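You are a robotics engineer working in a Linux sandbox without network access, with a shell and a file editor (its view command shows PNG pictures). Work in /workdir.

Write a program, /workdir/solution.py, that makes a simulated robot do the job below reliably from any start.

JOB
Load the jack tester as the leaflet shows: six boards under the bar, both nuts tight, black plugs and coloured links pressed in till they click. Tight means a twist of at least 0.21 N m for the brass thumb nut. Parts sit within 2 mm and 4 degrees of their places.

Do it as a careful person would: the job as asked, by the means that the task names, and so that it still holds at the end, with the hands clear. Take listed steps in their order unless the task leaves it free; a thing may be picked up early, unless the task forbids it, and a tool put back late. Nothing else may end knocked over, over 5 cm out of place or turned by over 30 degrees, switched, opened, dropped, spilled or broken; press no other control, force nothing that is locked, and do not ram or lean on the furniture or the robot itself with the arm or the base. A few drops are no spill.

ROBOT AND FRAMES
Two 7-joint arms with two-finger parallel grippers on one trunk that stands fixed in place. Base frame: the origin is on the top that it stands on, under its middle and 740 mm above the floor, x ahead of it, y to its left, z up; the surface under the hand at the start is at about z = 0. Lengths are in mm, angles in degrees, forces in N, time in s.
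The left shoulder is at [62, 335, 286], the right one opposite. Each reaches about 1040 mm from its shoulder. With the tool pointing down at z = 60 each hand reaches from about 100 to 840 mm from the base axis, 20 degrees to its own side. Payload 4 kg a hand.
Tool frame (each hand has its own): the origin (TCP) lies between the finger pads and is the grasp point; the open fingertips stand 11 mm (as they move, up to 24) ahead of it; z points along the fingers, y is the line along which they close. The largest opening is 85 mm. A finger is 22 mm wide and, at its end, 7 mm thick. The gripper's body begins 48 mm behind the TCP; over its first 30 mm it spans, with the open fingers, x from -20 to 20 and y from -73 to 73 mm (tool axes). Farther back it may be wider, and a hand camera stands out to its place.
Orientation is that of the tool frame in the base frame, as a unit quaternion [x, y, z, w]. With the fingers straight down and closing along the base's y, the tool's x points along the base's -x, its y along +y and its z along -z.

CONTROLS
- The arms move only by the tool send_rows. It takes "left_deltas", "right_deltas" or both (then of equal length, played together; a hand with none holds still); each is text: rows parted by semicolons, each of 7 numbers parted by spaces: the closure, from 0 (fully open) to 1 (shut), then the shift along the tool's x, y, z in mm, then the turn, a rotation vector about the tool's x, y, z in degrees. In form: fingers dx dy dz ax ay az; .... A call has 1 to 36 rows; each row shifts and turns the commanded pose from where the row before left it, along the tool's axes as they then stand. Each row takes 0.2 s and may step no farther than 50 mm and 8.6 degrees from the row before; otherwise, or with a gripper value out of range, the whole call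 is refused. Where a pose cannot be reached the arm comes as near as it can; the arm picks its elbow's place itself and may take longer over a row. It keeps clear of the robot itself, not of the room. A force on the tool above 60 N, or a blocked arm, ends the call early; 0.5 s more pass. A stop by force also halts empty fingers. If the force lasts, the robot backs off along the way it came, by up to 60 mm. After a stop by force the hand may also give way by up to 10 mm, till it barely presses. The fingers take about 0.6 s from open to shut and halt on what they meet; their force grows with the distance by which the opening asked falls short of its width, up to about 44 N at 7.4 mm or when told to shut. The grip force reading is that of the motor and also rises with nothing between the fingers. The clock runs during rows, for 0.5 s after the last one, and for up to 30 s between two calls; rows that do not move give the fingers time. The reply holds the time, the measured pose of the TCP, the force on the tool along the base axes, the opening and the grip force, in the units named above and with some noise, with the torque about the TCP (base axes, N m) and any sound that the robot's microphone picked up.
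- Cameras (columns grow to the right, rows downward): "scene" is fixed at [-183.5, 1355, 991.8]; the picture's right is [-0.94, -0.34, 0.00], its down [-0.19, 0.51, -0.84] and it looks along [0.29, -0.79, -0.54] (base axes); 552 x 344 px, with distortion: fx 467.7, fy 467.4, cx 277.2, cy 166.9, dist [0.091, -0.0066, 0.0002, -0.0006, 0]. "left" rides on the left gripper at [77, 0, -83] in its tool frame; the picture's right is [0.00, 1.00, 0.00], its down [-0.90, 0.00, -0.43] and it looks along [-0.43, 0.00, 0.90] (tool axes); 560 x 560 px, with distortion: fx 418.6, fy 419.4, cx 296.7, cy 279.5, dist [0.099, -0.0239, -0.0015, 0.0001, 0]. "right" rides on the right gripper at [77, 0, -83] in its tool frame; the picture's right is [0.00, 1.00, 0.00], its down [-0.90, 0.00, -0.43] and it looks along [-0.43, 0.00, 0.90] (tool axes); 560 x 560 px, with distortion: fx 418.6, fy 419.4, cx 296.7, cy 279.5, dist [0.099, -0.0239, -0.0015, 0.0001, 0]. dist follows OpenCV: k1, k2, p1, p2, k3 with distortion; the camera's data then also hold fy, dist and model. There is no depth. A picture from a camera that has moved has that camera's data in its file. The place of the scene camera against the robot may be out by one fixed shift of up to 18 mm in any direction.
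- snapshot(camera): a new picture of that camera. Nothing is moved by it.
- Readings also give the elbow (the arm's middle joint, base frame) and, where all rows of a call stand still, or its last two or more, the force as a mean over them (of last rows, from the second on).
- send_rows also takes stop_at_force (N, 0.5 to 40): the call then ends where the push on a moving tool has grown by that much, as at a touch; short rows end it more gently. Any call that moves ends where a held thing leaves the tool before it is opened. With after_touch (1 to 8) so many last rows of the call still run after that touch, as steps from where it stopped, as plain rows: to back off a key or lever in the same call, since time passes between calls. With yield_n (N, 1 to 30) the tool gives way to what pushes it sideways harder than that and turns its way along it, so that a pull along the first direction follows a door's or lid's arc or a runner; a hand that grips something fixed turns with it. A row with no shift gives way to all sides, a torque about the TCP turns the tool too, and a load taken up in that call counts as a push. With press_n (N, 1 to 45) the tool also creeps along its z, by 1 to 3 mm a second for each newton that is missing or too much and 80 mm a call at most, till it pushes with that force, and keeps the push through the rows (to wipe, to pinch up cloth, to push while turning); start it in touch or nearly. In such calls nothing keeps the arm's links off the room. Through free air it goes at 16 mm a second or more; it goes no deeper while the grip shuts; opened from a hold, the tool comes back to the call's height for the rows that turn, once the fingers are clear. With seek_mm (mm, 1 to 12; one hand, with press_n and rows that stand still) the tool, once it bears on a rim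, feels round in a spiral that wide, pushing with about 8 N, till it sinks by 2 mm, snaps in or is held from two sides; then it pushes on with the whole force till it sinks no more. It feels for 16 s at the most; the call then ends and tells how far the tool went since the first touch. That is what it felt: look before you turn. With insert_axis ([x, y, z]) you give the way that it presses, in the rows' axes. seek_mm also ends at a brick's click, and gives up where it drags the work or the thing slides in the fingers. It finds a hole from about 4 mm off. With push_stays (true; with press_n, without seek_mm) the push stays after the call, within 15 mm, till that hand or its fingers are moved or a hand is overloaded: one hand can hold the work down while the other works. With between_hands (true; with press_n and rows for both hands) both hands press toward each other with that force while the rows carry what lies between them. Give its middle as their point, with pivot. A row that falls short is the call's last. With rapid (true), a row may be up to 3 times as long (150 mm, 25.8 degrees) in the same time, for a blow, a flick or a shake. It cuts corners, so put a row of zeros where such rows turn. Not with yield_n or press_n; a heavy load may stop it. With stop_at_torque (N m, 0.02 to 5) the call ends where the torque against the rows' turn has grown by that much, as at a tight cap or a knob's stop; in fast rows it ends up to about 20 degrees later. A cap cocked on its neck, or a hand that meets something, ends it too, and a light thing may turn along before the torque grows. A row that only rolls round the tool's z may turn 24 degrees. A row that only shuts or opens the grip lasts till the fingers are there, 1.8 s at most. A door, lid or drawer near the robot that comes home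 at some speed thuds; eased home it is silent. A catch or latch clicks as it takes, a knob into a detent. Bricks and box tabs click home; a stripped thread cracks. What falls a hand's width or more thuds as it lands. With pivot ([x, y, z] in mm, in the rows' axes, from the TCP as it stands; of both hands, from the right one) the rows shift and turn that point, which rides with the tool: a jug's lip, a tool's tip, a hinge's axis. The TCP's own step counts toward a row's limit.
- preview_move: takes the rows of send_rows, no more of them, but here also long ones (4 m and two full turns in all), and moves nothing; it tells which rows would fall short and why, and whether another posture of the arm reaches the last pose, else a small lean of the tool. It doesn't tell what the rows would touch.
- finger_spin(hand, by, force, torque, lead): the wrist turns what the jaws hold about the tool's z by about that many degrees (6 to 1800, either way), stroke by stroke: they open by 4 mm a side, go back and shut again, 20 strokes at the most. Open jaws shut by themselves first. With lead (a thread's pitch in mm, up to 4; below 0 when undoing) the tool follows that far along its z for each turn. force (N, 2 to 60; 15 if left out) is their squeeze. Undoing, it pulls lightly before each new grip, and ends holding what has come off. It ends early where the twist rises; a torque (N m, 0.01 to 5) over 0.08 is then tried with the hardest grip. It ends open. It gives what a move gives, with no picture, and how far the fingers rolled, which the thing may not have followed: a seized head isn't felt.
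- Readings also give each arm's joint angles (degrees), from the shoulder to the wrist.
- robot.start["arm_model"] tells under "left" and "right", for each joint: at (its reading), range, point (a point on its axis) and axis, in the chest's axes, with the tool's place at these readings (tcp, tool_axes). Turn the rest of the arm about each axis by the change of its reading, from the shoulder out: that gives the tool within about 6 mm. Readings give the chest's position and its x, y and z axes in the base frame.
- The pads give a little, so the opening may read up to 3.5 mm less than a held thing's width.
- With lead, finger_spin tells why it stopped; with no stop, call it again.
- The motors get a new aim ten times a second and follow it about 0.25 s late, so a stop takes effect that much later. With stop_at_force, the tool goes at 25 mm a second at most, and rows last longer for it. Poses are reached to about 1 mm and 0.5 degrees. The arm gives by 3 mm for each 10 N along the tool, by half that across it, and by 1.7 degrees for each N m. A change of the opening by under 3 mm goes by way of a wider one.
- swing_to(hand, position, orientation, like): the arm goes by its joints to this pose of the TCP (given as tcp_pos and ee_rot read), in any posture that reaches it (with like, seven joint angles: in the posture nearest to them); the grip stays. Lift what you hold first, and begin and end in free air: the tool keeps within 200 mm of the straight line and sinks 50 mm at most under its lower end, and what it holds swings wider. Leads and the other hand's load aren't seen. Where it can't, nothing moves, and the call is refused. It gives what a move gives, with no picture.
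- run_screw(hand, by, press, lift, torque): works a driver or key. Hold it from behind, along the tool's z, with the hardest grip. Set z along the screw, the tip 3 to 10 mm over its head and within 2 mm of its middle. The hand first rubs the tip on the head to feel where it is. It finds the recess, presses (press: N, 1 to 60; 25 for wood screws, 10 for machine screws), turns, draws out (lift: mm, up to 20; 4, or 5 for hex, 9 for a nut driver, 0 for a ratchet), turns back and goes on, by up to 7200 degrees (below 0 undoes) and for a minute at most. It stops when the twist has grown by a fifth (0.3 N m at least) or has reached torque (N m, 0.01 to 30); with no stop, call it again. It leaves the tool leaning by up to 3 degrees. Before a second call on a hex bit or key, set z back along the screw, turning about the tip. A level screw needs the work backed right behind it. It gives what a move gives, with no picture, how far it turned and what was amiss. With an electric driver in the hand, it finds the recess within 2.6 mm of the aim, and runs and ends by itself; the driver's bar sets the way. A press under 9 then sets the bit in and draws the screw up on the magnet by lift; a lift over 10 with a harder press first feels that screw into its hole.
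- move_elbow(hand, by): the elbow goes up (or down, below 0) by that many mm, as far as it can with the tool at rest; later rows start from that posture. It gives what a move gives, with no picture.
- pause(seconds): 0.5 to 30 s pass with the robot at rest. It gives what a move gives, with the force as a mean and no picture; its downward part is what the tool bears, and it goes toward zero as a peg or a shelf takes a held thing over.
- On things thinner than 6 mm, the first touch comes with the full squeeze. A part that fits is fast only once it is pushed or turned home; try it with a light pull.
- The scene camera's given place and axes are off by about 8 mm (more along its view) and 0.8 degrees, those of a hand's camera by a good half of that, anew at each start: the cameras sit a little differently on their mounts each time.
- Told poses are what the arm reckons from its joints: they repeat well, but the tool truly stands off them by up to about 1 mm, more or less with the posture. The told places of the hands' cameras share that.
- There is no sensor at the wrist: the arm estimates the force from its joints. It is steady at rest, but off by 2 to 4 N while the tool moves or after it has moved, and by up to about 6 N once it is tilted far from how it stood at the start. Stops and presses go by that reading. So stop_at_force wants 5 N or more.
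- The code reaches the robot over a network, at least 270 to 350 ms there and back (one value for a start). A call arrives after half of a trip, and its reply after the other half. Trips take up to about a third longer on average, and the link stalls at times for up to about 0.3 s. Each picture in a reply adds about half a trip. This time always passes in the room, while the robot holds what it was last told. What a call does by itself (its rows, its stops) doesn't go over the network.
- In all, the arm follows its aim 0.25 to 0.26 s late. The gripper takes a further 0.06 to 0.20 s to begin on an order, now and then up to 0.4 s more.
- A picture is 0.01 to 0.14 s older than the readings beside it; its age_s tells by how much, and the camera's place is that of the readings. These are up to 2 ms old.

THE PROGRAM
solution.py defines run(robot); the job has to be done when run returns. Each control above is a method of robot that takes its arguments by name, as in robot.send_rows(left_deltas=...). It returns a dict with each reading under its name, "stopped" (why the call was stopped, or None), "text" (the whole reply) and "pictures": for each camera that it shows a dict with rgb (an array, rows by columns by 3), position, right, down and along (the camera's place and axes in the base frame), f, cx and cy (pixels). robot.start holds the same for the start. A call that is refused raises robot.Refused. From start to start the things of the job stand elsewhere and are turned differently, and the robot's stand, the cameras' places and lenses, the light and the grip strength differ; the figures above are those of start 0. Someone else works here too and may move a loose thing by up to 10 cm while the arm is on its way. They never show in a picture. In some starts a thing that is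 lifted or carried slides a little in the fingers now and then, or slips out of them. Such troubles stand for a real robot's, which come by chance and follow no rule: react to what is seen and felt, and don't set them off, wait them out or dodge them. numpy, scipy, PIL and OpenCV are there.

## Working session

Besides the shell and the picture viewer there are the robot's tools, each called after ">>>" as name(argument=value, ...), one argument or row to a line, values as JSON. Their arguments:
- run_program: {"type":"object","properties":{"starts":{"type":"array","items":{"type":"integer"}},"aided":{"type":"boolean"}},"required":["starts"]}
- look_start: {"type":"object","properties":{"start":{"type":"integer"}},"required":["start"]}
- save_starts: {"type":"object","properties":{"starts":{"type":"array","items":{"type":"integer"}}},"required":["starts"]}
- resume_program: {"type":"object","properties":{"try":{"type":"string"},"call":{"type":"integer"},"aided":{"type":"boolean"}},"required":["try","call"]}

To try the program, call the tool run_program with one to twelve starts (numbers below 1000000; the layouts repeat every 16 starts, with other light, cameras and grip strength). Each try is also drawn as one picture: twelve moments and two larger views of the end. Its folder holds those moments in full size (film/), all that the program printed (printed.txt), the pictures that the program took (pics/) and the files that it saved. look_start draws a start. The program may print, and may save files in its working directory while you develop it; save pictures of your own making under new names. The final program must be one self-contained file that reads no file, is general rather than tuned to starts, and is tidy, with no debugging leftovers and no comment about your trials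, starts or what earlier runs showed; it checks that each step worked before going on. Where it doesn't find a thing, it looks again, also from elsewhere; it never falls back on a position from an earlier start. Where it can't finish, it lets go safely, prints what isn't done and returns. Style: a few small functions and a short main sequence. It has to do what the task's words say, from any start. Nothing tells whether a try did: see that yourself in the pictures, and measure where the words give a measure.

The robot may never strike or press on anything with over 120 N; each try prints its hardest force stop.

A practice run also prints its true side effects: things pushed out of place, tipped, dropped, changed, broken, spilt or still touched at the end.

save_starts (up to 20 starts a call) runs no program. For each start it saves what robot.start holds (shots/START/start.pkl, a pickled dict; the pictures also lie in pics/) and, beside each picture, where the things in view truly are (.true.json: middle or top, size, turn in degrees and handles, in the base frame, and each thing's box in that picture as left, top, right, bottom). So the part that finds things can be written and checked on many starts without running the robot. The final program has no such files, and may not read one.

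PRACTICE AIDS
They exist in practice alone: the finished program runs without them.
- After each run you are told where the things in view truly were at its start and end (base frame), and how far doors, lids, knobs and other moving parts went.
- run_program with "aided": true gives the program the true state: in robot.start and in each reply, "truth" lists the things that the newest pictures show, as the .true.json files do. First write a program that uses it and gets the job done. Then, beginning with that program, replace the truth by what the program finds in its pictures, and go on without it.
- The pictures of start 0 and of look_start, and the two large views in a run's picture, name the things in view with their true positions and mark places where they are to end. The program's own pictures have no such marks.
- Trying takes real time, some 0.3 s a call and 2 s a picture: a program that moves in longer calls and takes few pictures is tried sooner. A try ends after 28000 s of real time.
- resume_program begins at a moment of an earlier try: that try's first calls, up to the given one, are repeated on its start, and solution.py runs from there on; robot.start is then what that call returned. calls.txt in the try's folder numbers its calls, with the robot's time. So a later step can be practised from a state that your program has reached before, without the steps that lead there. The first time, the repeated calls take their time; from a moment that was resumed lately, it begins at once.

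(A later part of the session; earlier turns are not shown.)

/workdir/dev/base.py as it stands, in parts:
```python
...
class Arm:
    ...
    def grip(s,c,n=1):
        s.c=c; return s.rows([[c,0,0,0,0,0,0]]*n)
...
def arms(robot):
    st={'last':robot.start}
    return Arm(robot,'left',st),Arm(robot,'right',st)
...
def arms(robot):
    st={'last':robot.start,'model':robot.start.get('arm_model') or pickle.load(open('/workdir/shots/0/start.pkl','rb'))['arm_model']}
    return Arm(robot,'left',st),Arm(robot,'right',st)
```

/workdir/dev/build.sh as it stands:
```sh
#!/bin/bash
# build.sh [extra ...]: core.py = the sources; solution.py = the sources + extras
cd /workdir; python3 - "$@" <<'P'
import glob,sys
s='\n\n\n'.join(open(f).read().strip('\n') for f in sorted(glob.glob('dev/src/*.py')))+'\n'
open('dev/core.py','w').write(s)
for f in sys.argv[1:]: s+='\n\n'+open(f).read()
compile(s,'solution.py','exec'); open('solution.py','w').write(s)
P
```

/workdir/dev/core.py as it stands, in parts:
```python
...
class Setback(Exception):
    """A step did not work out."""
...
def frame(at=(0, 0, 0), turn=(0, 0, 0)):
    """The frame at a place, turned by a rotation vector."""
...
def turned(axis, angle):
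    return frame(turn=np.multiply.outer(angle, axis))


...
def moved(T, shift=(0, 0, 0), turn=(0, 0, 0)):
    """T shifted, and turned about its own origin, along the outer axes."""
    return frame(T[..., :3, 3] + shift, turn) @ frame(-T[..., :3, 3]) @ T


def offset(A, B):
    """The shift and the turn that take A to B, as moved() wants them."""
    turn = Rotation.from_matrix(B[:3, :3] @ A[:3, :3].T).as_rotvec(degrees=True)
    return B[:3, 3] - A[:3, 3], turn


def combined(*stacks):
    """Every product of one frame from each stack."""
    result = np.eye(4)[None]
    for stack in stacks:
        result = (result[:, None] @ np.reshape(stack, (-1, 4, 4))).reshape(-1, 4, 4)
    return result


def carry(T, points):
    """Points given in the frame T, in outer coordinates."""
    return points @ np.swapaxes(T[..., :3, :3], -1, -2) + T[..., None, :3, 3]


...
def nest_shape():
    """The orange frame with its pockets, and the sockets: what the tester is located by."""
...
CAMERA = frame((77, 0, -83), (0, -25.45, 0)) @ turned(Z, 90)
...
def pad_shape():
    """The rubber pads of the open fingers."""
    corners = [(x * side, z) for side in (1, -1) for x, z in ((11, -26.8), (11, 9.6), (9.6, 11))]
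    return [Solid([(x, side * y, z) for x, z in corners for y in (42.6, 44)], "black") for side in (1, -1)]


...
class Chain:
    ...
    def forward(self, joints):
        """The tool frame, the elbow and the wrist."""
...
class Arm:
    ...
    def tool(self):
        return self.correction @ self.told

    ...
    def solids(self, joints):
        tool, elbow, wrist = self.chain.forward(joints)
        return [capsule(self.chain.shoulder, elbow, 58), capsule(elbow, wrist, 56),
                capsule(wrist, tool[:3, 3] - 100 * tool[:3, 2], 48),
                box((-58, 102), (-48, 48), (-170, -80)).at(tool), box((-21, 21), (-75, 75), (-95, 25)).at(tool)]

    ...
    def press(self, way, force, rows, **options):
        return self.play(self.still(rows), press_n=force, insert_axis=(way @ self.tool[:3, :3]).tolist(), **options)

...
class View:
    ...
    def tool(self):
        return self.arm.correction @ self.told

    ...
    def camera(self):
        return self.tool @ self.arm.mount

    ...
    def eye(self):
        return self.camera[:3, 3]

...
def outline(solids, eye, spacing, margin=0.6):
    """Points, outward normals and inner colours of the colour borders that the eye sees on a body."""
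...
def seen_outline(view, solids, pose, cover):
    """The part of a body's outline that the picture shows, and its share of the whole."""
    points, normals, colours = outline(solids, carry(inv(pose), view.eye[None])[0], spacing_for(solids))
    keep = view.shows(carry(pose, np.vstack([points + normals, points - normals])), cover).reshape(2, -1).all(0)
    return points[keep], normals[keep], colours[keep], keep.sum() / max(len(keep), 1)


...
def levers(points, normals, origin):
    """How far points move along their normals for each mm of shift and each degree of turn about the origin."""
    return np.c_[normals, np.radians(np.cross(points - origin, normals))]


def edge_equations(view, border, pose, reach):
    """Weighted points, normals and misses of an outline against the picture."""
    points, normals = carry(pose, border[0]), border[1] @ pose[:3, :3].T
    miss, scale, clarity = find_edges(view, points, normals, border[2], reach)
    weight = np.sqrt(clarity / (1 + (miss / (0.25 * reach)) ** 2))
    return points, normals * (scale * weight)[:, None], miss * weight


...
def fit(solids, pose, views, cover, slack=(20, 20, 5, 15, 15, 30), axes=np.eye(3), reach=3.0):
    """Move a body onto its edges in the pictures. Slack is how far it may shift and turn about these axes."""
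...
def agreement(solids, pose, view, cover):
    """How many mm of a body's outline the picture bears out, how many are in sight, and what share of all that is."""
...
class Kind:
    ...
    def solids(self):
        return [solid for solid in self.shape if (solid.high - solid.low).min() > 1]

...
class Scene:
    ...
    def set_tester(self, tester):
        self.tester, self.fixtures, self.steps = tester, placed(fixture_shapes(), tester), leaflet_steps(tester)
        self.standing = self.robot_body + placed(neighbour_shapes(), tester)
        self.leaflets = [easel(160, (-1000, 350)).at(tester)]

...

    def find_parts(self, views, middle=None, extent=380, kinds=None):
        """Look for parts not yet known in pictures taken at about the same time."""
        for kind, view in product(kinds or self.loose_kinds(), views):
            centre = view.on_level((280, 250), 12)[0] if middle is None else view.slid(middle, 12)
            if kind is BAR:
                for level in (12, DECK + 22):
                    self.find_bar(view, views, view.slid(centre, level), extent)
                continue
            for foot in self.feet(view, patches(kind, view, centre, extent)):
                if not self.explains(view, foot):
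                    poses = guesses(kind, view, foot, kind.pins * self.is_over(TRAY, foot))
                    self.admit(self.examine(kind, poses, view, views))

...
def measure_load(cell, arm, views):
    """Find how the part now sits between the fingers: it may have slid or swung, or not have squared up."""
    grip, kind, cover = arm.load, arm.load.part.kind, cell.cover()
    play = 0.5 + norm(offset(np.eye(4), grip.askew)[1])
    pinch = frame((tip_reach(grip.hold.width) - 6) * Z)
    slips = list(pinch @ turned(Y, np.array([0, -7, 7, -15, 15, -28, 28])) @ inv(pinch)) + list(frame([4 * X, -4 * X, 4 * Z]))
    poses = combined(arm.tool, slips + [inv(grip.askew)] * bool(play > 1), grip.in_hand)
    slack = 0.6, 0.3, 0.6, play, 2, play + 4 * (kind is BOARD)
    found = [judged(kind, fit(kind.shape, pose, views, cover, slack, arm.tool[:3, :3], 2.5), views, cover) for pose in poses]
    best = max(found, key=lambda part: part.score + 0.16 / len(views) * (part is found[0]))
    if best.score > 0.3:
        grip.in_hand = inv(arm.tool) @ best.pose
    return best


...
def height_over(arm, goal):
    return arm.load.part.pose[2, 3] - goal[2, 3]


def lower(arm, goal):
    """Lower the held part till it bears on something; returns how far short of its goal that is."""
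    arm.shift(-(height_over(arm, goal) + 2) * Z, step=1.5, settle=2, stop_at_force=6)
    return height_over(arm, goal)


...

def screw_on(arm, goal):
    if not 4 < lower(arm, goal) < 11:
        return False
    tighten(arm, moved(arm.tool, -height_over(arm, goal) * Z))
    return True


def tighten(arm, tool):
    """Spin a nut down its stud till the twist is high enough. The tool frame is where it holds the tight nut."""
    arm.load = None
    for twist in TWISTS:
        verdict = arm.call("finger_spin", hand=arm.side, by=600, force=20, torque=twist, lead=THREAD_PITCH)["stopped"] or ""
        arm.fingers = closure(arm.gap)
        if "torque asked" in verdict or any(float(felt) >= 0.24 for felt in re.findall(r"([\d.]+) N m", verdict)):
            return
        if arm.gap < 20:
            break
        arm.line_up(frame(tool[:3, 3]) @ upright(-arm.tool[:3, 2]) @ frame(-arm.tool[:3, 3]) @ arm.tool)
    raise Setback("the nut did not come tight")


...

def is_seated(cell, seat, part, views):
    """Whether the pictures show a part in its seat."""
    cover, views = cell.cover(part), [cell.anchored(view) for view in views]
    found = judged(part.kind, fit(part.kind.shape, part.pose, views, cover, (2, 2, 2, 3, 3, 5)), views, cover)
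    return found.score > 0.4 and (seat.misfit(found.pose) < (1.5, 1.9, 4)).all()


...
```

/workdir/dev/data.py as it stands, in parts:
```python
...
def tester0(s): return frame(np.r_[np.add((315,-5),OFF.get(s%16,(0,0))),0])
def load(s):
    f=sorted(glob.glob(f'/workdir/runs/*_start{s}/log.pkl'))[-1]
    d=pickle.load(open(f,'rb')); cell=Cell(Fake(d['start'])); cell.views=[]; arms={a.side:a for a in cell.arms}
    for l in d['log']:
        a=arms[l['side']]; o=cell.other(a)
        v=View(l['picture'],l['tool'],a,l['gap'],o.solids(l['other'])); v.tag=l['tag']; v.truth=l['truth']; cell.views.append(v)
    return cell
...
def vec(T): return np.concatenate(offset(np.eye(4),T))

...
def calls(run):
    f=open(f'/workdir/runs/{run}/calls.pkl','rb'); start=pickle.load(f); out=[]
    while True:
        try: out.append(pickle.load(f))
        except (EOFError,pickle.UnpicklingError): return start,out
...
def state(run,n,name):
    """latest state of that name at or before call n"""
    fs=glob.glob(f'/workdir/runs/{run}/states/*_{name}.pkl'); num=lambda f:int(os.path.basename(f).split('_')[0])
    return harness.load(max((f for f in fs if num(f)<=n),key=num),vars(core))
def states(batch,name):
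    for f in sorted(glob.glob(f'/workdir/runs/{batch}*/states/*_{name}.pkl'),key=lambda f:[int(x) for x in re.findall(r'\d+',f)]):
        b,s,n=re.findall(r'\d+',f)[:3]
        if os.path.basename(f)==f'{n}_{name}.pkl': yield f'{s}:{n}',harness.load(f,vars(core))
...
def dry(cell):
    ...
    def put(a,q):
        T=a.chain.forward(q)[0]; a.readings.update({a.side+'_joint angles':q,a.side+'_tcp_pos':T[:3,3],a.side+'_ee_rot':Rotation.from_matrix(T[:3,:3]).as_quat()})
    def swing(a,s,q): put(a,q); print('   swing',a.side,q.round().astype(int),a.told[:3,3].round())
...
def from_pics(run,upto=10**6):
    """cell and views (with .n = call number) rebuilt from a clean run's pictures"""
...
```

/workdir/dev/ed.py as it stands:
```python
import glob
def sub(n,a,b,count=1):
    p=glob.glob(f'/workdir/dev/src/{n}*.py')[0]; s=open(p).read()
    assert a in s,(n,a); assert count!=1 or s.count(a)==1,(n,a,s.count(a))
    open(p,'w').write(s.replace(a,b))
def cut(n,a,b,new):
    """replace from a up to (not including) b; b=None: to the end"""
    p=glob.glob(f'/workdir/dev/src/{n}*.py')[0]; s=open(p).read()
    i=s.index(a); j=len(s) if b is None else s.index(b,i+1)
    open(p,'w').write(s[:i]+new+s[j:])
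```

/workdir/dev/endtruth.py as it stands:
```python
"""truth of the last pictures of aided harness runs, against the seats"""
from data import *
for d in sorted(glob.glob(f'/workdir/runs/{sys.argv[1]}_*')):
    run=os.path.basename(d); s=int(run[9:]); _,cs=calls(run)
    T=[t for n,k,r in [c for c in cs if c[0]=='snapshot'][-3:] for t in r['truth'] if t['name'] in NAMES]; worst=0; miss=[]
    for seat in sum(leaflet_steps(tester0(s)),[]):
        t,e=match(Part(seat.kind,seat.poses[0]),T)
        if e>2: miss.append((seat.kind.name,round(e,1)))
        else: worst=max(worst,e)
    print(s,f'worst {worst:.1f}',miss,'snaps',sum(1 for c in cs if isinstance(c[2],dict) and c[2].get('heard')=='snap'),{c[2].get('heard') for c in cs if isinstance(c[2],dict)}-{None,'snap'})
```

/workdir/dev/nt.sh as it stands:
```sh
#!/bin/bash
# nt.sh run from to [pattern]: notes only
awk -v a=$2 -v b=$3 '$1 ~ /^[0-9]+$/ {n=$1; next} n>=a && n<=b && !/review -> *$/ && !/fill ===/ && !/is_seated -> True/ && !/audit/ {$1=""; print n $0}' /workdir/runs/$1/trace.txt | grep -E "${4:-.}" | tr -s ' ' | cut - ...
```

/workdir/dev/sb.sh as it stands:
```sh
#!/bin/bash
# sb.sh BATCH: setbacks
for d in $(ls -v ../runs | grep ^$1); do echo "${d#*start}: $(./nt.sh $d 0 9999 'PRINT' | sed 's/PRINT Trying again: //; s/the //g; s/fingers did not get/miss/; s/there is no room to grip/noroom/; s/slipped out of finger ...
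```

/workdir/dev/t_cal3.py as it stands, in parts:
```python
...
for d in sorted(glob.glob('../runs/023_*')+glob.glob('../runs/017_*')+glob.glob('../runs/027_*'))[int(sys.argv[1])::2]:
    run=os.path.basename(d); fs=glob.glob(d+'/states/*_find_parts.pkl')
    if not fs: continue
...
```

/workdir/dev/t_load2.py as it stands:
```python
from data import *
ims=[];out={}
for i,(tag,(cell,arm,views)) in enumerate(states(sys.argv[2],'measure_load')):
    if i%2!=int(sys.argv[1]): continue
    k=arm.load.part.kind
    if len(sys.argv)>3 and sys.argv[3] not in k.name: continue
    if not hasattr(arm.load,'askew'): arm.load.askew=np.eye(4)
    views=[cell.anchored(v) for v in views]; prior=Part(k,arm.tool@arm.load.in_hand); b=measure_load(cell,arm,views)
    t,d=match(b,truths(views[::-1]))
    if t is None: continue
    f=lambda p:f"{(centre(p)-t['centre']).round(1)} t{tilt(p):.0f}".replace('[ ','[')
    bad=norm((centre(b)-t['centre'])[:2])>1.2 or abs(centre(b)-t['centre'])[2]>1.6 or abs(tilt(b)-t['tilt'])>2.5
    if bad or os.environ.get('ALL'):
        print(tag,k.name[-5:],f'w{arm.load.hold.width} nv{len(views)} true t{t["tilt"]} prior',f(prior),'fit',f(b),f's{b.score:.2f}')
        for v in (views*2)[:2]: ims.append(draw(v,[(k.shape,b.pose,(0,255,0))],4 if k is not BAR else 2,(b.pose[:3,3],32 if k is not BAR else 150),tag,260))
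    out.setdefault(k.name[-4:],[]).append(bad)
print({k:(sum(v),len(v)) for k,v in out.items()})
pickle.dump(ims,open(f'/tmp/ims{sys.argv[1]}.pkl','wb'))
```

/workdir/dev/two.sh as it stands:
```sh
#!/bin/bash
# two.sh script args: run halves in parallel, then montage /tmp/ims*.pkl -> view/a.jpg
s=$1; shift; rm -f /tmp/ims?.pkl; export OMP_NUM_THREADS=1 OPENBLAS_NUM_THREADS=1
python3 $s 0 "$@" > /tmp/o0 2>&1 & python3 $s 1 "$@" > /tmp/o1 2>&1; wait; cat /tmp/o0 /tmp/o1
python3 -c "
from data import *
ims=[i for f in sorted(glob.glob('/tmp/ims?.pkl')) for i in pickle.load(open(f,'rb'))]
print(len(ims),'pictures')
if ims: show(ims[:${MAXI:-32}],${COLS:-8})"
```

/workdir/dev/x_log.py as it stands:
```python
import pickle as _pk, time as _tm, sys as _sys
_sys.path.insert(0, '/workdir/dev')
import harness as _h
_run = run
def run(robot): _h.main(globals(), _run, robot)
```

```bash
cd /workdir/dev; cat > /tmp/t8.py <<'E'
import sys; sys.path.insert(0,'/workdir/dev')
from data import *
cell,views=from_pics('024_start158',300); g=tester0(158); cell.set_tester(g)
for m in ([4.72,2.5,-2.31,0.3,0.14,-0.02],):
    cell.arms[0].mount=CAMERA@frame(m[:3],m[3:])
    for v in views:
        if v.arm.side=='left':
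            vis=seen_outline(v,nest_shape(),g,[])[3]
            if vis>.3:
                T=fit(nest_shape(),g,[v],[],(9,9,5,1,1,2),reach=3); b,l,_=agreement(nest_shape(),T,v,[])
                print(v.n,v.tool[:3,3].round(),'az',int(np.degrees(np.arctan2(v.tool[1,0],v.tool[0,0]))),round(vis,2),round(b/l,2),np.concatenate(offset(g,T)))
E
python3 /tmp/t8.py
```

```text
4 [303. 545. 171.] az 159 0.99 0.97 [-0.2   0.24 -0.51  0.02 -0.03  0.79]
8 [370. 459. 159.] az 76 1.0 0.94 [-1.4   0.36 -0.18  0.3  -0.23  0.73]
10 [304. 398. 142.] az 89 1.0 0.92 [ 0.23  0.56  0.34 -0.03 -0.63  0.55]
26 [ 76. 445. 300.] az -129 0.78 0.96 [-1.8   3.28 -1.09 -0.07  0.19  0.67]
30 [362. 622. 309.] az 179 0.88 0.93 [ 1.81 -0.28 -1.06  0.16 -0.05  0.81]
32 [256. 618. 287.] az 179 0.49 0.93 [ 0.96  2.93 -0.76  0.13 -0.01  0.54]
70 [293. 594. 100.] az 31 0.49 0.74 [-0.7  -0.4  -0.86 -0.16  0.1   0.78]
81 [294. 594. 137.] az 31 0.6 0.98 [-0.61 -0.18 -0.73  0.03  0.08  0.84]
86 [ 96. 649. 121.] az 179 0.31 0.87 [ 2.06  2.36  0.43 -0.08  0.05  0.56]
102 [295. 554. 101.] az 121 0.82 0.49 [-0.01 -0.52 -0.66 -0.23 -0.25  0.82]
111 [296. 555. 140.] az 122 0.91 0.97 [ 0.23 -0.74 -0.62 -0.22 -0.23  0.83]
130 [295. 515. 101.] az -73 0.71 0.62 [-1.44  1.03 -0.45  0.43  0.05  0.8 ]
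139 [296. 515. 139.] az -72 0.78 0.92 [-1.61  0.98 -0.58  0.25  0.31  0.85]
159 [297. 475. 101.] az -88 0.91 0.54 [-1.77  0.79 -0.41  0.27 -0.06  0.88]
172 [297. 477. 140.] az -88 0.95 0.91 [-1.8   0.94 -0.39  0.24  0.33  0.87]
188 [297. 435. 101.] az 61 0.67 0.81 [-2.62  0.27 -0.42 -0.08  0.01  0.82]
203 [297. 435. 101.] az 60 0.67 0.8 [-2.64  0.06 -0.58 -0.06  0.07  0.81]
208 [298. 437. 100.] az 62 0.63 0.81 [-2.59  0.18 -0.47 -0.05  0.17  0.8 ]
217 [303. 445. 139.] az 63 0.69 0.96 [-2.7  -0.14 -0.39 -0.01  0.15  0.82]
220 [364. 656. 187.] az 39 0.38 0.94 [ 1.24 -0.47  0.19  0.06 -0.01  0.91]
222 [285. 713. 190.] az 119 0.93 0.79 [ 1.86 -0.96  0.13 -0.28  0.05  0.77]
245 [298. 395. 100.] az 1 0.5 0.69 [-3.81  0.89 -0.35 -0.05  0.25  0.77]
260 [298. 395. 101.] az -1 0.5 0.71 [-3.41  0.51 -0.26  0.03  0.22  0.76]
273 [306. 394. 139.] az 0 0.6 0.92 [-3.56  0.62  0.22  0.15  0.25  0.78]
276 [382. 430. 235.] az 0 1.0 0.94 [-3.64 -0.34 -0.14  0.06  0.36  0.83]
278 [342. 626. 235.] az 59 0.96 0.9 [-0.17 -1.11  0.14 -0.11  0.32  0.86]
280 [228. 539. 221.] az 149 1.0 0.9 [ 0.32 -0.31  0.25 -0.33  0.1   0.78]
282 [428. 535. 160.] az 119 0.33 0.91 [-0.57 -1.87  0.21  0.2   0.06  0.7 ]
296 [296. 495. 111.] az 90 0.87 0.4 [-1.37 -0.57 -0.49 -0.23  0.03  0.91]
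```

```bash
cd /workdir/dev; sed -n 1,28p harness.py; sed -n 30,60p src/10_geometry.py; sed -n 68,100p src/10_geometry.py
```

```text
"""dev only: trace, state snapshots (states/N_name.pkl), resume"""
import pickle,time,builtins,os,io,sys,glob,traceback
import numpy as np, cv2
class P(pickle.Pickler):
    def persistent_id(s,o):
        n=type(o).__name__
        if n=='Kind': return ('kind',o.name)
        if n=='Hold': return ('hold',)+next((k.name,i) for k in s.G['KINDS'] for i,h in enumerate(s.G['holds_of'](k)) if h is o)
        if n=='Logged': return ('robot',)
        if isinstance(o,type) and s.G.get(o.__name__) is o and o.__name__!='Rotation': return ('class',o.__name__)
        if isinstance(o,np.ndarray) and o.ndim==3 and o.dtype==np.uint8: return ('rgb',s.files[id(o)])
class U(pickle.Unpickler):
    def persistent_load(s,p):
        K={k.name:k for k in s.G['KINDS']}
        if p[0]=='kind': return K[p[1]]
        if p[0]=='hold': return s.G['holds_of'](K[p[1]])[p[2]]
        if p[0]=='robot': return s.robot
        if p[0]=='class': return s.G[p[1]]
        return p[1]
FILES={}
def lazy(G):
    V=G['View']
    def get(v):
        r=v.__dict__['rgb']
        if isinstance(r,str):
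            v.file=f=r; r=v.__dict__['rgb']=cv2.GaussianBlur(np.load(f),(0,0),0.6); FILES[id(r)]=f
        return r
    V.rgb=property(get,lambda v,x:v.__dict__.__setitem__('rgb',x))

# ---------------------------------------------------------------- geometry

def frame(at=(0, 0, 0), turn=(0, 0, 0)):
    """The frame at a place, turned by a rotation vector."""
    at, turn = np.broadcast_arrays(np.asarray(at, float), np.asarray(turn, float))
    T = np.tile(np.eye(4), at.shape[:-1] + (1, 1))
    axes = Rotation.from_rotvec(np.radians(turn).reshape(-1, 3)).as_matrix()
    T[..., :3, :3], T[..., :3, 3] = axes.reshape(at.shape + (3,)), at
    return T


def turned(axis, angle):
    return frame(turn=np.multiply.outer(angle, axis))


ROLLS, HALF_TURN = turned(Z, np.arange(0, 360, 15)), turned(Z, np.array([0, 180]))


def moved(T, shift=(0, 0, 0), turn=(0, 0, 0)):
    """T shifted, and turned about its own origin, along the outer axes."""
    return frame(T[..., :3, 3] + shift, turn) @ frame(-T[..., :3, 3]) @ T


def offset(A, B):
    """The shift and the turn that take A to B, as moved() wants them."""
    turn = Rotation.from_matrix(B[:3, :3] @ A[:3, :3].T).as_rotvec(degrees=True)
    return B[:3, 3] - A[:3, 3], turn


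def combined(*stacks):
def carry(T, points):
    """Points given in the frame T, in outer coordinates."""
    return points @ np.swapaxes(T[..., :3, :3], -1, -2) + T[..., None, :3, 3]


def unit(vector):
    return vector / np.maximum(norm(vector, axis=-1, keepdims=True), 1e-9)


def angle_between(a, b):
    return np.degrees(np.arccos(np.clip(np.sum(unit(a) * unit(b), -1), -1, 1)))


class Solid:
    """A convex body of one colour."""

    def __init__(self, points, colour=None, planes=None):
        self.points, self.colour = np.asarray(points, float), colour
        if planes is None:
            planes = np.unique(ConvexHull(self.points).equations.round(5), axis=0)
        self.planes = planes
        self.low, self.high = self.points.min(0), self.points.max(0)

    def at(self, T):
        return Solid(carry(T, self.points), self.colour, self.planes @ inv(T))

    def distance(self, points):
        return (points @ self.planes[:, :3].T + self.planes[:, 3]).max(-1)


def placed(solids, T):
    return [solid.at(T) for solid in solids]
```

```bash
cd /workdir/dev; cat > t_ba.py <<'E'
"""linearised observations of the nest in all views of harness runs"""
from data import *
cv2.setNumThreads(1)
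def jac(arm,q,origin):
    T=arm.chain.forward(q)[0]; J=[]
    for Tj in arm.chain.forward(q+0.1*np.eye(7))[0]:
        J.append(10*np.concatenate(offset(frame(origin),Tj@inv(T)@frame(origin))))
    return np.array(J).T
out=[]
for d in sorted(sum([glob.glob(f'../runs/{b}_*') for b in sys.argv[2:]],[]))[int(sys.argv[1])::2]:
    run=os.path.basename(d); fs=glob.glob(d+'/states/*_find_parts.pkl')
    if not fs: continue
    start,cs=calls(run); R=dict(start); Q={}; n=0
    for name,kw,r in cs:
        if isinstance(r,str): continue
        n+=1; R.update(r)
        if name=='snapshot': Q[n]=np.array(R[kw['camera']+'_joint angles'])
    n=min(int(os.path.basename(f).split('_')[0]) for f in fs); cell,views=state(run,n,'find_parts')[:2]; s=int(run[9:]); views=views[::-1]
    items=[(v,[],'cal' if i<6 else 'survey') for i,v in enumerate(views)]; seen=set(); arms={a.side:a for a in cell.arms}
    for name,k in (('is_seated',3),('review',1)):
        for tag,a in states(run,name):
            for v in a[k]:
                if v.n not in seen: seen.add(v.n); v.arm=arms[v.arm.side]; items.append((v,[x for p in a[0].parts for x in p.solids()],'later'))
    T0=tester0(s)
    for arm in cell.arms:
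        arm.correction=np.eye(4); obs=[]
        for v,cover,tag in items:
            if v.arm is not arm: continue
            if tag=='cal':
                p,nn,m=edge_equations(v,outline(pad_shape(),arm.mount[:3,3],1),v.tool,3)
                obs.append(('pad',np.c_[np.zeros((len(p),6)),-levers(carry(inv(v.camera),p),nn@v.camera[:3,:3],0),np.zeros((len(p),7))],m,None))
            if seen_outline(v,nest_shape(),T0,cover)[3]<.25 or norm(v.eye-T0[:3,3])>520: continue
            T=fit(nest_shape(),T0,[v],cover,(9,9,.3,.02,.02,1),reach=4); T=fit(nest_shape(),T,[v],cover,(3,3,3,.3,.3,1),reach=1.5)
            b,l,_=agreement(nest_shape(),T,v,cover)
            if b<.65*l: continue
            p,nn,m=edge_equations(v,seen_outline(v,nest_shape(),T,cover),T,2); L=levers(p,nn,T0[:3,3])
            A=np.c_[L,-levers(carry(inv(v.camera),p),nn@v.camera[:3,:3],0),-L@jac(arm,Q[v.n],T0[:3,3])]
            obs.append((tag,A,m+L@np.concatenate(offset(T0,T)),np.sqrt((nn**2).sum(1).mean())))
        out.append((s,arm.side,vec(inv(CAMERA)@arm.mount),obs))
pickle.dump(out,open(f'/tmp/ba{sys.argv[1]}.pkl','wb'))
E
cat > t_ba2.py <<'E'
import pickle,numpy as np,sys
np.set_printoptions(precision=2,suppress=True,linewidth=200)
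D=sum([pickle.load(open(f'/tmp/ba{k}.pkl','rb')) for k in (0,1)],[])
def solve(mount,obs,use,js,slip=(.15,.03),ptrust=1):
    slack=np.r_[30,30,1,.03,.03,5,4,4,6,.4,.4,.4,js]; H=np.diag(slack**-2.); g=np.r_[np.zeros(6),-mount,np.zeros(7)]/slack**2
    for tag,A,m,sc in obs:
        if tag=='pad': H+=ptrust*A.T@A; g+=ptrust*A.T@m
        elif tag in use:
            A=A*.25; m=m*.25; N=A[:,:6]*np.repeat(slip,3); K=np.linalg.inv(np.eye(6)+N.T@N)
            H+=A.T@A-A.T@N@K@N.T@A; g+=A.T@m-A.T@N@K@N.T@m
    return np.linalg.solve(H,g)
def err(x,obs): return [np.sqrt(2*((m-A@x)**2).mean())/sc for tag,A,m,sc in obs if tag=='later']
if __name__=='__main__':
    for s,side,mount,obs in sorted(D,key=lambda d:d[:2]):
        x=solve(mount,obs,('cal','survey','later'),np.full(7,.5)); e0=err(solve(mount,obs,('cal',),np.full(7,1e-4),(1e-3,1e-3)),obs); e=err(x,obs)
        if len(sys.argv)>1 or np.median(e0)>.65: print(s,side,len(e),'T',x[[0,1,2,5]],'dq',x[12:],'now',np.percentile(e0,(50,90)),'best',np.percentile(e,(50,90)))
    X=np.array([solve(m,o,('cal','survey','later'),np.full(7,.5)) for _,_,m,o in D]); print('dq sd',X[:,12:].std(0),'mean',X[:,12:].mean(0))
    for use in (('cal',),('cal','survey')):
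        for js in ([1e-4]*7,[1e-4]*6+[.3],[.1]*6+[.3],[.2]*6+[.5]):
            E=[err(solve(m,o,use,np.array(js)),o) for _,_,m,o in D]; print(use,js[0],js[6],np.percentile(sum(E,[]),(50,90,99)),'worst arms',np.sort([np.median(e) for e in E])[-4:])
E
time ./two.sh t_ba.py 023 017; python3 t_ba2.py
```

```text
0 pictures
41 right 19 T [-0.13 -0.28  0.26 -0.01] dq [ 0.   -0.02  0.06  0.11 -0.04  0.04  0.11] now [0.7  1.09] best [0.33 0.52]
127 left 27 T [0.08 0.45 0.4  0.06] dq [ 0.    0.13  0.16 -0.07 -0.15  0.13 -0.02] now [0.99 1.41] best [0.46 1.07]
dq sd [0.   0.04 0.05 0.04 0.03 0.04 0.07] mean [-0.    0.02 -0.   -0.01 -0.    0.01  0.01]
('cal',) 0.0001 0.0001 [0.45 0.92 1.49] worst arms [0.61 0.61 0.62 0.95]
('cal',) 0.0001 0.3 [0.46 0.96 1.62] worst arms [0.68 0.72 0.81 0.97]
('cal',) 0.1 0.3 [0.52 0.96 1.45] worst arms [0.7  0.73 0.77 0.78]
('cal',) 0.2 0.5 [0.55 1.06 1.64] worst arms [0.79 0.87 0.93 0.94]
('cal', 'survey') 0.0001 0.0001 [0.47 0.94 1.49] worst arms [0.64 0.65 0.68 0.95]
('cal', 'survey') 0.0001 0.3 [0.47 0.95 1.62] worst arms [0.66 0.72 0.73 0.97]
('cal', 'survey') 0.1 0.3 [0.51 0.99 1.67] worst arms [0.76 0.78 0.85 0.91]
('cal', 'survey') 0.2 0.5 [0.54 1.1  1.76] worst arms [0.89 0.89 1.01 1.17]
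real	1m50.387s
user	2m58.681s
sys	0m8.525s
```

```bash
cd /workdir/dev; python3 - <<'E'
from ed import *
cut('80','def screw_on','def tighten','''def screw_on(arm, goal):
    """Feel the held nut onto the tip of its stud, and tighten it."""
    if norm(arm.load.in_hand[:2, 3]) > 3.5:
        raise Setback("the nut is too far off the hand's axis to be turned")
    if not 4 < lower(arm, goal) < 13:
        return False
    if "sank" not in (arm.press(-Z, 9, 2, seek_mm=4)["stopped"] or "") or not 3 < height_over(arm, goal) < 10.5:
        return False
    tighten(arm, moved(arm.tool, (arm.load.part.middle - arm.tool[:3, 3]) * (1, 1, 0) - height_over(arm, goal) * Z))
    return True


''')
sub('65','''list(frame([4 * X, -4 * X, 4 * Z]))''','''list(frame([4 * X, -4 * X, 8 * X, -8 * X, 4 * Z]))''')
sub('65','''    slips = list(pinch @ turned(Y, np.array([0, -7, 7, -15, 15, -28, 28])) @ inv(pinch)) + list(frame([4 * X, -4 * X, 8 * X, -8 * X, 4 * Z]))
    poses = combined(arm.tool, slips + [inv(grip.askew)] * bool(play > 1), grip.in_hand)
''','''    slips = list(pinch @ turned(Y, np.array([0, -7, 7, -15, 15, -28, 28])) @ inv(pinch))
    slips += list(frame([4 * X, -4 * X, 8 * X, -8 * X, 4 * Z])) + [inv(grip.askew)] * bool(play > 1)
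    poses = combined(arm.tool, slips, grip.in_hand)
''')
E
./build.sh; ./two.sh t_load2.py 023 | cut -c1-200 | grep -v "^139:.* nut"; ./build.sh dev/x_log.py
```

```text
104:492 plug w13 nv2 true t0 prior [-0.3  0.1  0.5] t0 fit [0.9 0.  0.2] t4 s0.66
105:292 bar w26 nv2 true t1 prior [-0.4  1.3  0. ] t0 fit [-0.4  1.1 -0. ] t1 s0.77
105:476 plug w13 nv2 true t2 prior [0.4 -0.6  2. ] t0 fit [0.2 -0.2  2. ] t1 s0.44
123:455 plug w13 nv2 true t2 prior [-1.6 -0.6  3.1] t0 fit [-1.2 -0.5 -1.1] t0 s0.72
124:177 board w11 nv2 true t1 prior [-1.1  1.1  1.1] t0 fit [-1.   0.8  0.7] t0 s0.55
124:338 nut w28 nv2 true t0 prior [-1.4  0.   0.4] t0 fit [-1.3  0.5 -0.1] t0 s0.76
126:433 plug w13 nv2 true t4 prior [-3.7  1.8  1.1] t0 fit [-0.3 -0.6  0.5] t1 s0.50
139:784 plug w13 nv2 true t0 prior [0.1 -1.8 -0.1] t0 fit [-0.1 -1.5  0.3] t0 s0.66
{'oard': (np.int64(1), 36), 'bar': (np.int64(1), 7), 'nut': (np.int64(4), 15), 'plug': (np.int64(5), 36), 'link': (np.int64(0), 7)}
106:406 plug w13 nv2 true t0 prior [0.3 0.2 1.8] t0 fit [0.1 0.1 1.6] t0 s0.56
123:399 nut w28 nv2 true t1 prior [-0.6  1.4 -0.1] t0 fit [-0.5  1.4 -0.2] t0 s0.63
124:151 board w11 nv2 true t1 prior [-0.9  1.2  0.8] t0 fit [-1.   1.1  0.1] t0 s0.58
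{'oard': (np.int64(1), 36), 'nut': (np.int64(4), 15), 'plug': (np.int64(1), 36), 'link': (np.int64(0), 7), 'bar': (np.int64(0), 6)}
34 pictures
```

>>> run_program(
  starts=[158,150],
  aided=true,
)

```text
start 158: the program ran to its end; ended at 2544 s after 969 calls; force stops 0; side effects: none; picture: runs/029_start158/film.png
truly, at the start (base frame, mm): jack board middle [172.0, 901.0, 9.0], turned 77.0 degrees; jack board middle [127.0, 660.0, 9.0], turned -70.0 degrees; jack board middle [438.0, 887.0, 9.0], turned -175.0 degrees; jack board middle [141.0, 725.0, 9.0], turned 116.0 degrees; jack board middle [464.0, 734.0, 9.0], turned -1.0 degrees; jack board middle [295.0, 750.0, 15.0], turned -14.0 degrees; clamp bar middle [455.0, 495.0, 21.0], turned -90.0 degrees; brass thumb nut middle [209.0, 219.0, 11.0], turned -16.0 degrees; brass thumb nut middle [267.0, 159.0, 8.0], turned -113.0 degrees; black test plug middle [165.0, 559.0, 7.0], turned 84.0 degrees; black test plug middle [462.0, 251.0, 7.0], turned -62.0 degrees; black test plug middle [382.0, 318.0, 7.0], turned 97.0 degrees; black test plug middle [443.0, 122.0, 7.0], turned -63.0 degrees; black test plug middle [320.0, 197.0, 25.0], turned -100.0 degrees; red link plug middle [105.0, 439.0, 20.0], turned -158.0 degrees; yellow link plug middle [128.0, 251.0, 20.0], turned -103.0 degrees
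truly, at the end (base frame, mm): jack board middle [289.0, 395.0, 45.0], turned -90.0 degrees; jack board middle [289.0, 475.0, 45.0], turned -90.0 degrees; jack board middle [289.0, 435.0, 45.0], turned -90.0 degrees; jack board middle [289.0, 515.0, 45.0], turned -90.0 degrees; jack board middle [289.0, 595.0, 45.0], turned -90.0 degrees; jack board middle [289.0, 555.0, 45.0], turned -90.0 degrees; clamp bar middle [298.0, 495.0, 50.0], turned -90.0 degrees; brass thumb nut middle [297.0, 637.0, 62.0], turned 6.0 degrees; brass thumb nut middle [297.0, 353.0, 62.0], turned -82.0 degrees; black test plug middle [297.0, 435.0, 62.0], turned -119.0 degrees; black test plug middle [297.0, 475.0, 62.0], turned 50.0 degrees; black test plug middle [297.0, 555.0, 63.0], turned -177.0 degrees; black test plug middle [297.0, 395.0, 62.0], turned -88.0 degrees; black test plug middle [297.0, 515.0, 62.0], turned -149.0 degrees; black test plug middle [297.0, 595.0, 62.0], turned -30.0 degrees; red link plug middle [360.0, 585.0, 43.0], turned -90.0 degrees
The tester is loaded.
real 1742 s, cpu 125 s

start 150: the program ran to its end; ended at 2807 s after 1041 calls; force stops 0; side effects: none; picture: runs/029_start150/film.png
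truly, at the start (base frame, mm): jack board middle [386.0, 369.0, 9.0], turned -6.0 degrees; jack board middle [303.0, 253.0, 15.0], turned -47.0 degrees; jack board middle [295.0, 356.0, 9.0], turned 29.0 degrees; jack board middle [86.0, 205.0, 9.0], turned 25.0 degrees; jack board middle [480.0, 223.0, 9.0], turned 153.0 degrees; jack board middle [473.0, 294.0, 9.0], turned 141.0 degrees; clamp bar middle [455.0, -5.0, 21.0], turned -90.0 degrees; brass thumb nut middle [205.0, -119.0, 8.0], turned -37.0 degrees; brass thumb nut middle [175.0, -316.0, 8.0], turned 176.0 degrees; black test plug middle [362.0, -336.0, 7.0], turned 96.0 degrees; black test plug middle [399.0, -134.0, 7.0], turned 167.0 degrees; red link plug middle [441.0, -246.0, 7.0], turned -150.0 degrees; yellow link plug middle [502.0, -20.0, 20.0], turned 35.0 degrees; blue link plug middle [376.0, -186.0, 19.0], turned -31.0 degrees; leaflet middle [629.0, -5.0, 133.0], turned -90.0 degrees; long black pawl middle [319.0, -388.0, 19.0], turned -50.0 degrees
truly, at the end (base frame, mm): jack board middle [289.0, -25.0, 45.0], turned -90.0 degrees; jack board middle [289.0, 95.0, 45.0], turned -90.0 degrees; jack board middle [289.0, -65.0, 45.0], turned -90.0 degrees; jack board middle [289.0, -105.0, 45.0], turned -90.0 degrees; jack board middle [289.0, 15.0, 45.0], turned -90.0 degrees; jack board middle [289.0, 55.0, 45.0], turned -90.0 degrees; clamp bar middle [297.0, -4.0, 50.0], turned -90.0 degrees; brass thumb nut middle [297.0, 137.0, 62.0], turned -10.0 degrees; brass thumb nut middle [297.0, -147.0, 62.0], turned 153.0 degrees; black test plug middle [297.0, 95.0, 62.0], turned -132.0 degrees; black test plug middle [297.0, -25.0, 62.0], turned 49.0 degrees; black test plug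 middle [297.0, 15.0, 62.0], turned -155.0 degrees; black test plug middle [297.0, 55.0, 63.0], turned -126.0 degrees; black test plug middle [297.0, -65.0, 62.0], turned 152.0 degrees; black test plug middle [297.0, -105.0, 62.0], turned 72.0 degrees; red link plug middle [360.0, 85.0, 43.0], turned -90.0 degrees
The tester is loaded.
real 2047 s, cpu 360 s
```

```bash
cd /workdir; ls; ls dev dev/src keep 2>/dev/null; wc -l dev/src/*
```

```text
dev
keep
pics
runs
shots
solution.py
start0
view
dev:
__pycache__
ba0.py
base.py
both.sh
build.sh
cal.pkl
cal2.pkl
core.py
crop.py
data.py
ed.py
endtruth.py
harness.py
hooks.py
kin.py
limit
lint.py
meas.py
mo.py
mont.py
nt.sh
picks.py
pr.sh
sb.sh
src
t_a.py
t_anch.py
t_b.py
t_ba.py
t_ba2.py
t_box.py
t_cal.py
t_cal2.py
t_cal3.py
t_close.py
t_cmd.py
t_col.py
t_dim.py
t_fing.py
t_flat.py
t_hard.py
t_ih.py
t_leaf.py
t_load.py
t_load2.py
t_low.py
t_mast.py
t_mc.py
t_mc2.py
t_ml.py
t_plan.py
t_r2.py
t_rev.py
t_room.py
t_route.py
t_seat.py
t_shove.py
t_show.py
t_spot.py
t_stop.py
t_take.py
t_vis.py
t_why.py
t_wire.py
tr.sh
two.sh
x_cal.py
x_e.py
x_exp.py
x_log.py
x_phys.py
x_survey.py

dev/src:
10_geometry.py
20_models.py
30_arm.py
40_view.py
45_fit.py
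50_parts.py
60_cell.py
65_look.py
70_plan.py
80_handle.py
90_job.py

keep:
solution_017.py
solution_021.py
solution_023.py
solution_024.py
src_017
src_021
src_023
src_024
   193 dev/src/10_geometry.py
    86 dev/src/20_models.py
   286 dev/src/30_arm.py
    98 dev/src/40_view.py
   121 dev/src/45_fit.py
   373 dev/src/50_parts.py
   142 dev/src/60_cell.py
   148 dev/src/65_look.py
   259 dev/src/70_plan.py
   196 dev/src/80_handle.py
   122 dev/src/90_job.py
  2024 total
```

```bash
cd /workdir/dev; python3 endtruth.py 029; ./sb.sh 029
```

```text
150 worst 1.0 [('blue link', 99), ('yellow link', 99)] snaps 9 set()
158 worst 1.0 [('blue link', 99), ('yellow link', 99)] snaps 9 set()
150:  | 692 noroom plug.+++++++ | 982 miss red link. | 1037  loaded.
158:  | 221 board did not go in. | 337 board is not seen in its place. | 466 nut is too far off hand's axis to be turned. | 964  loaded.
```

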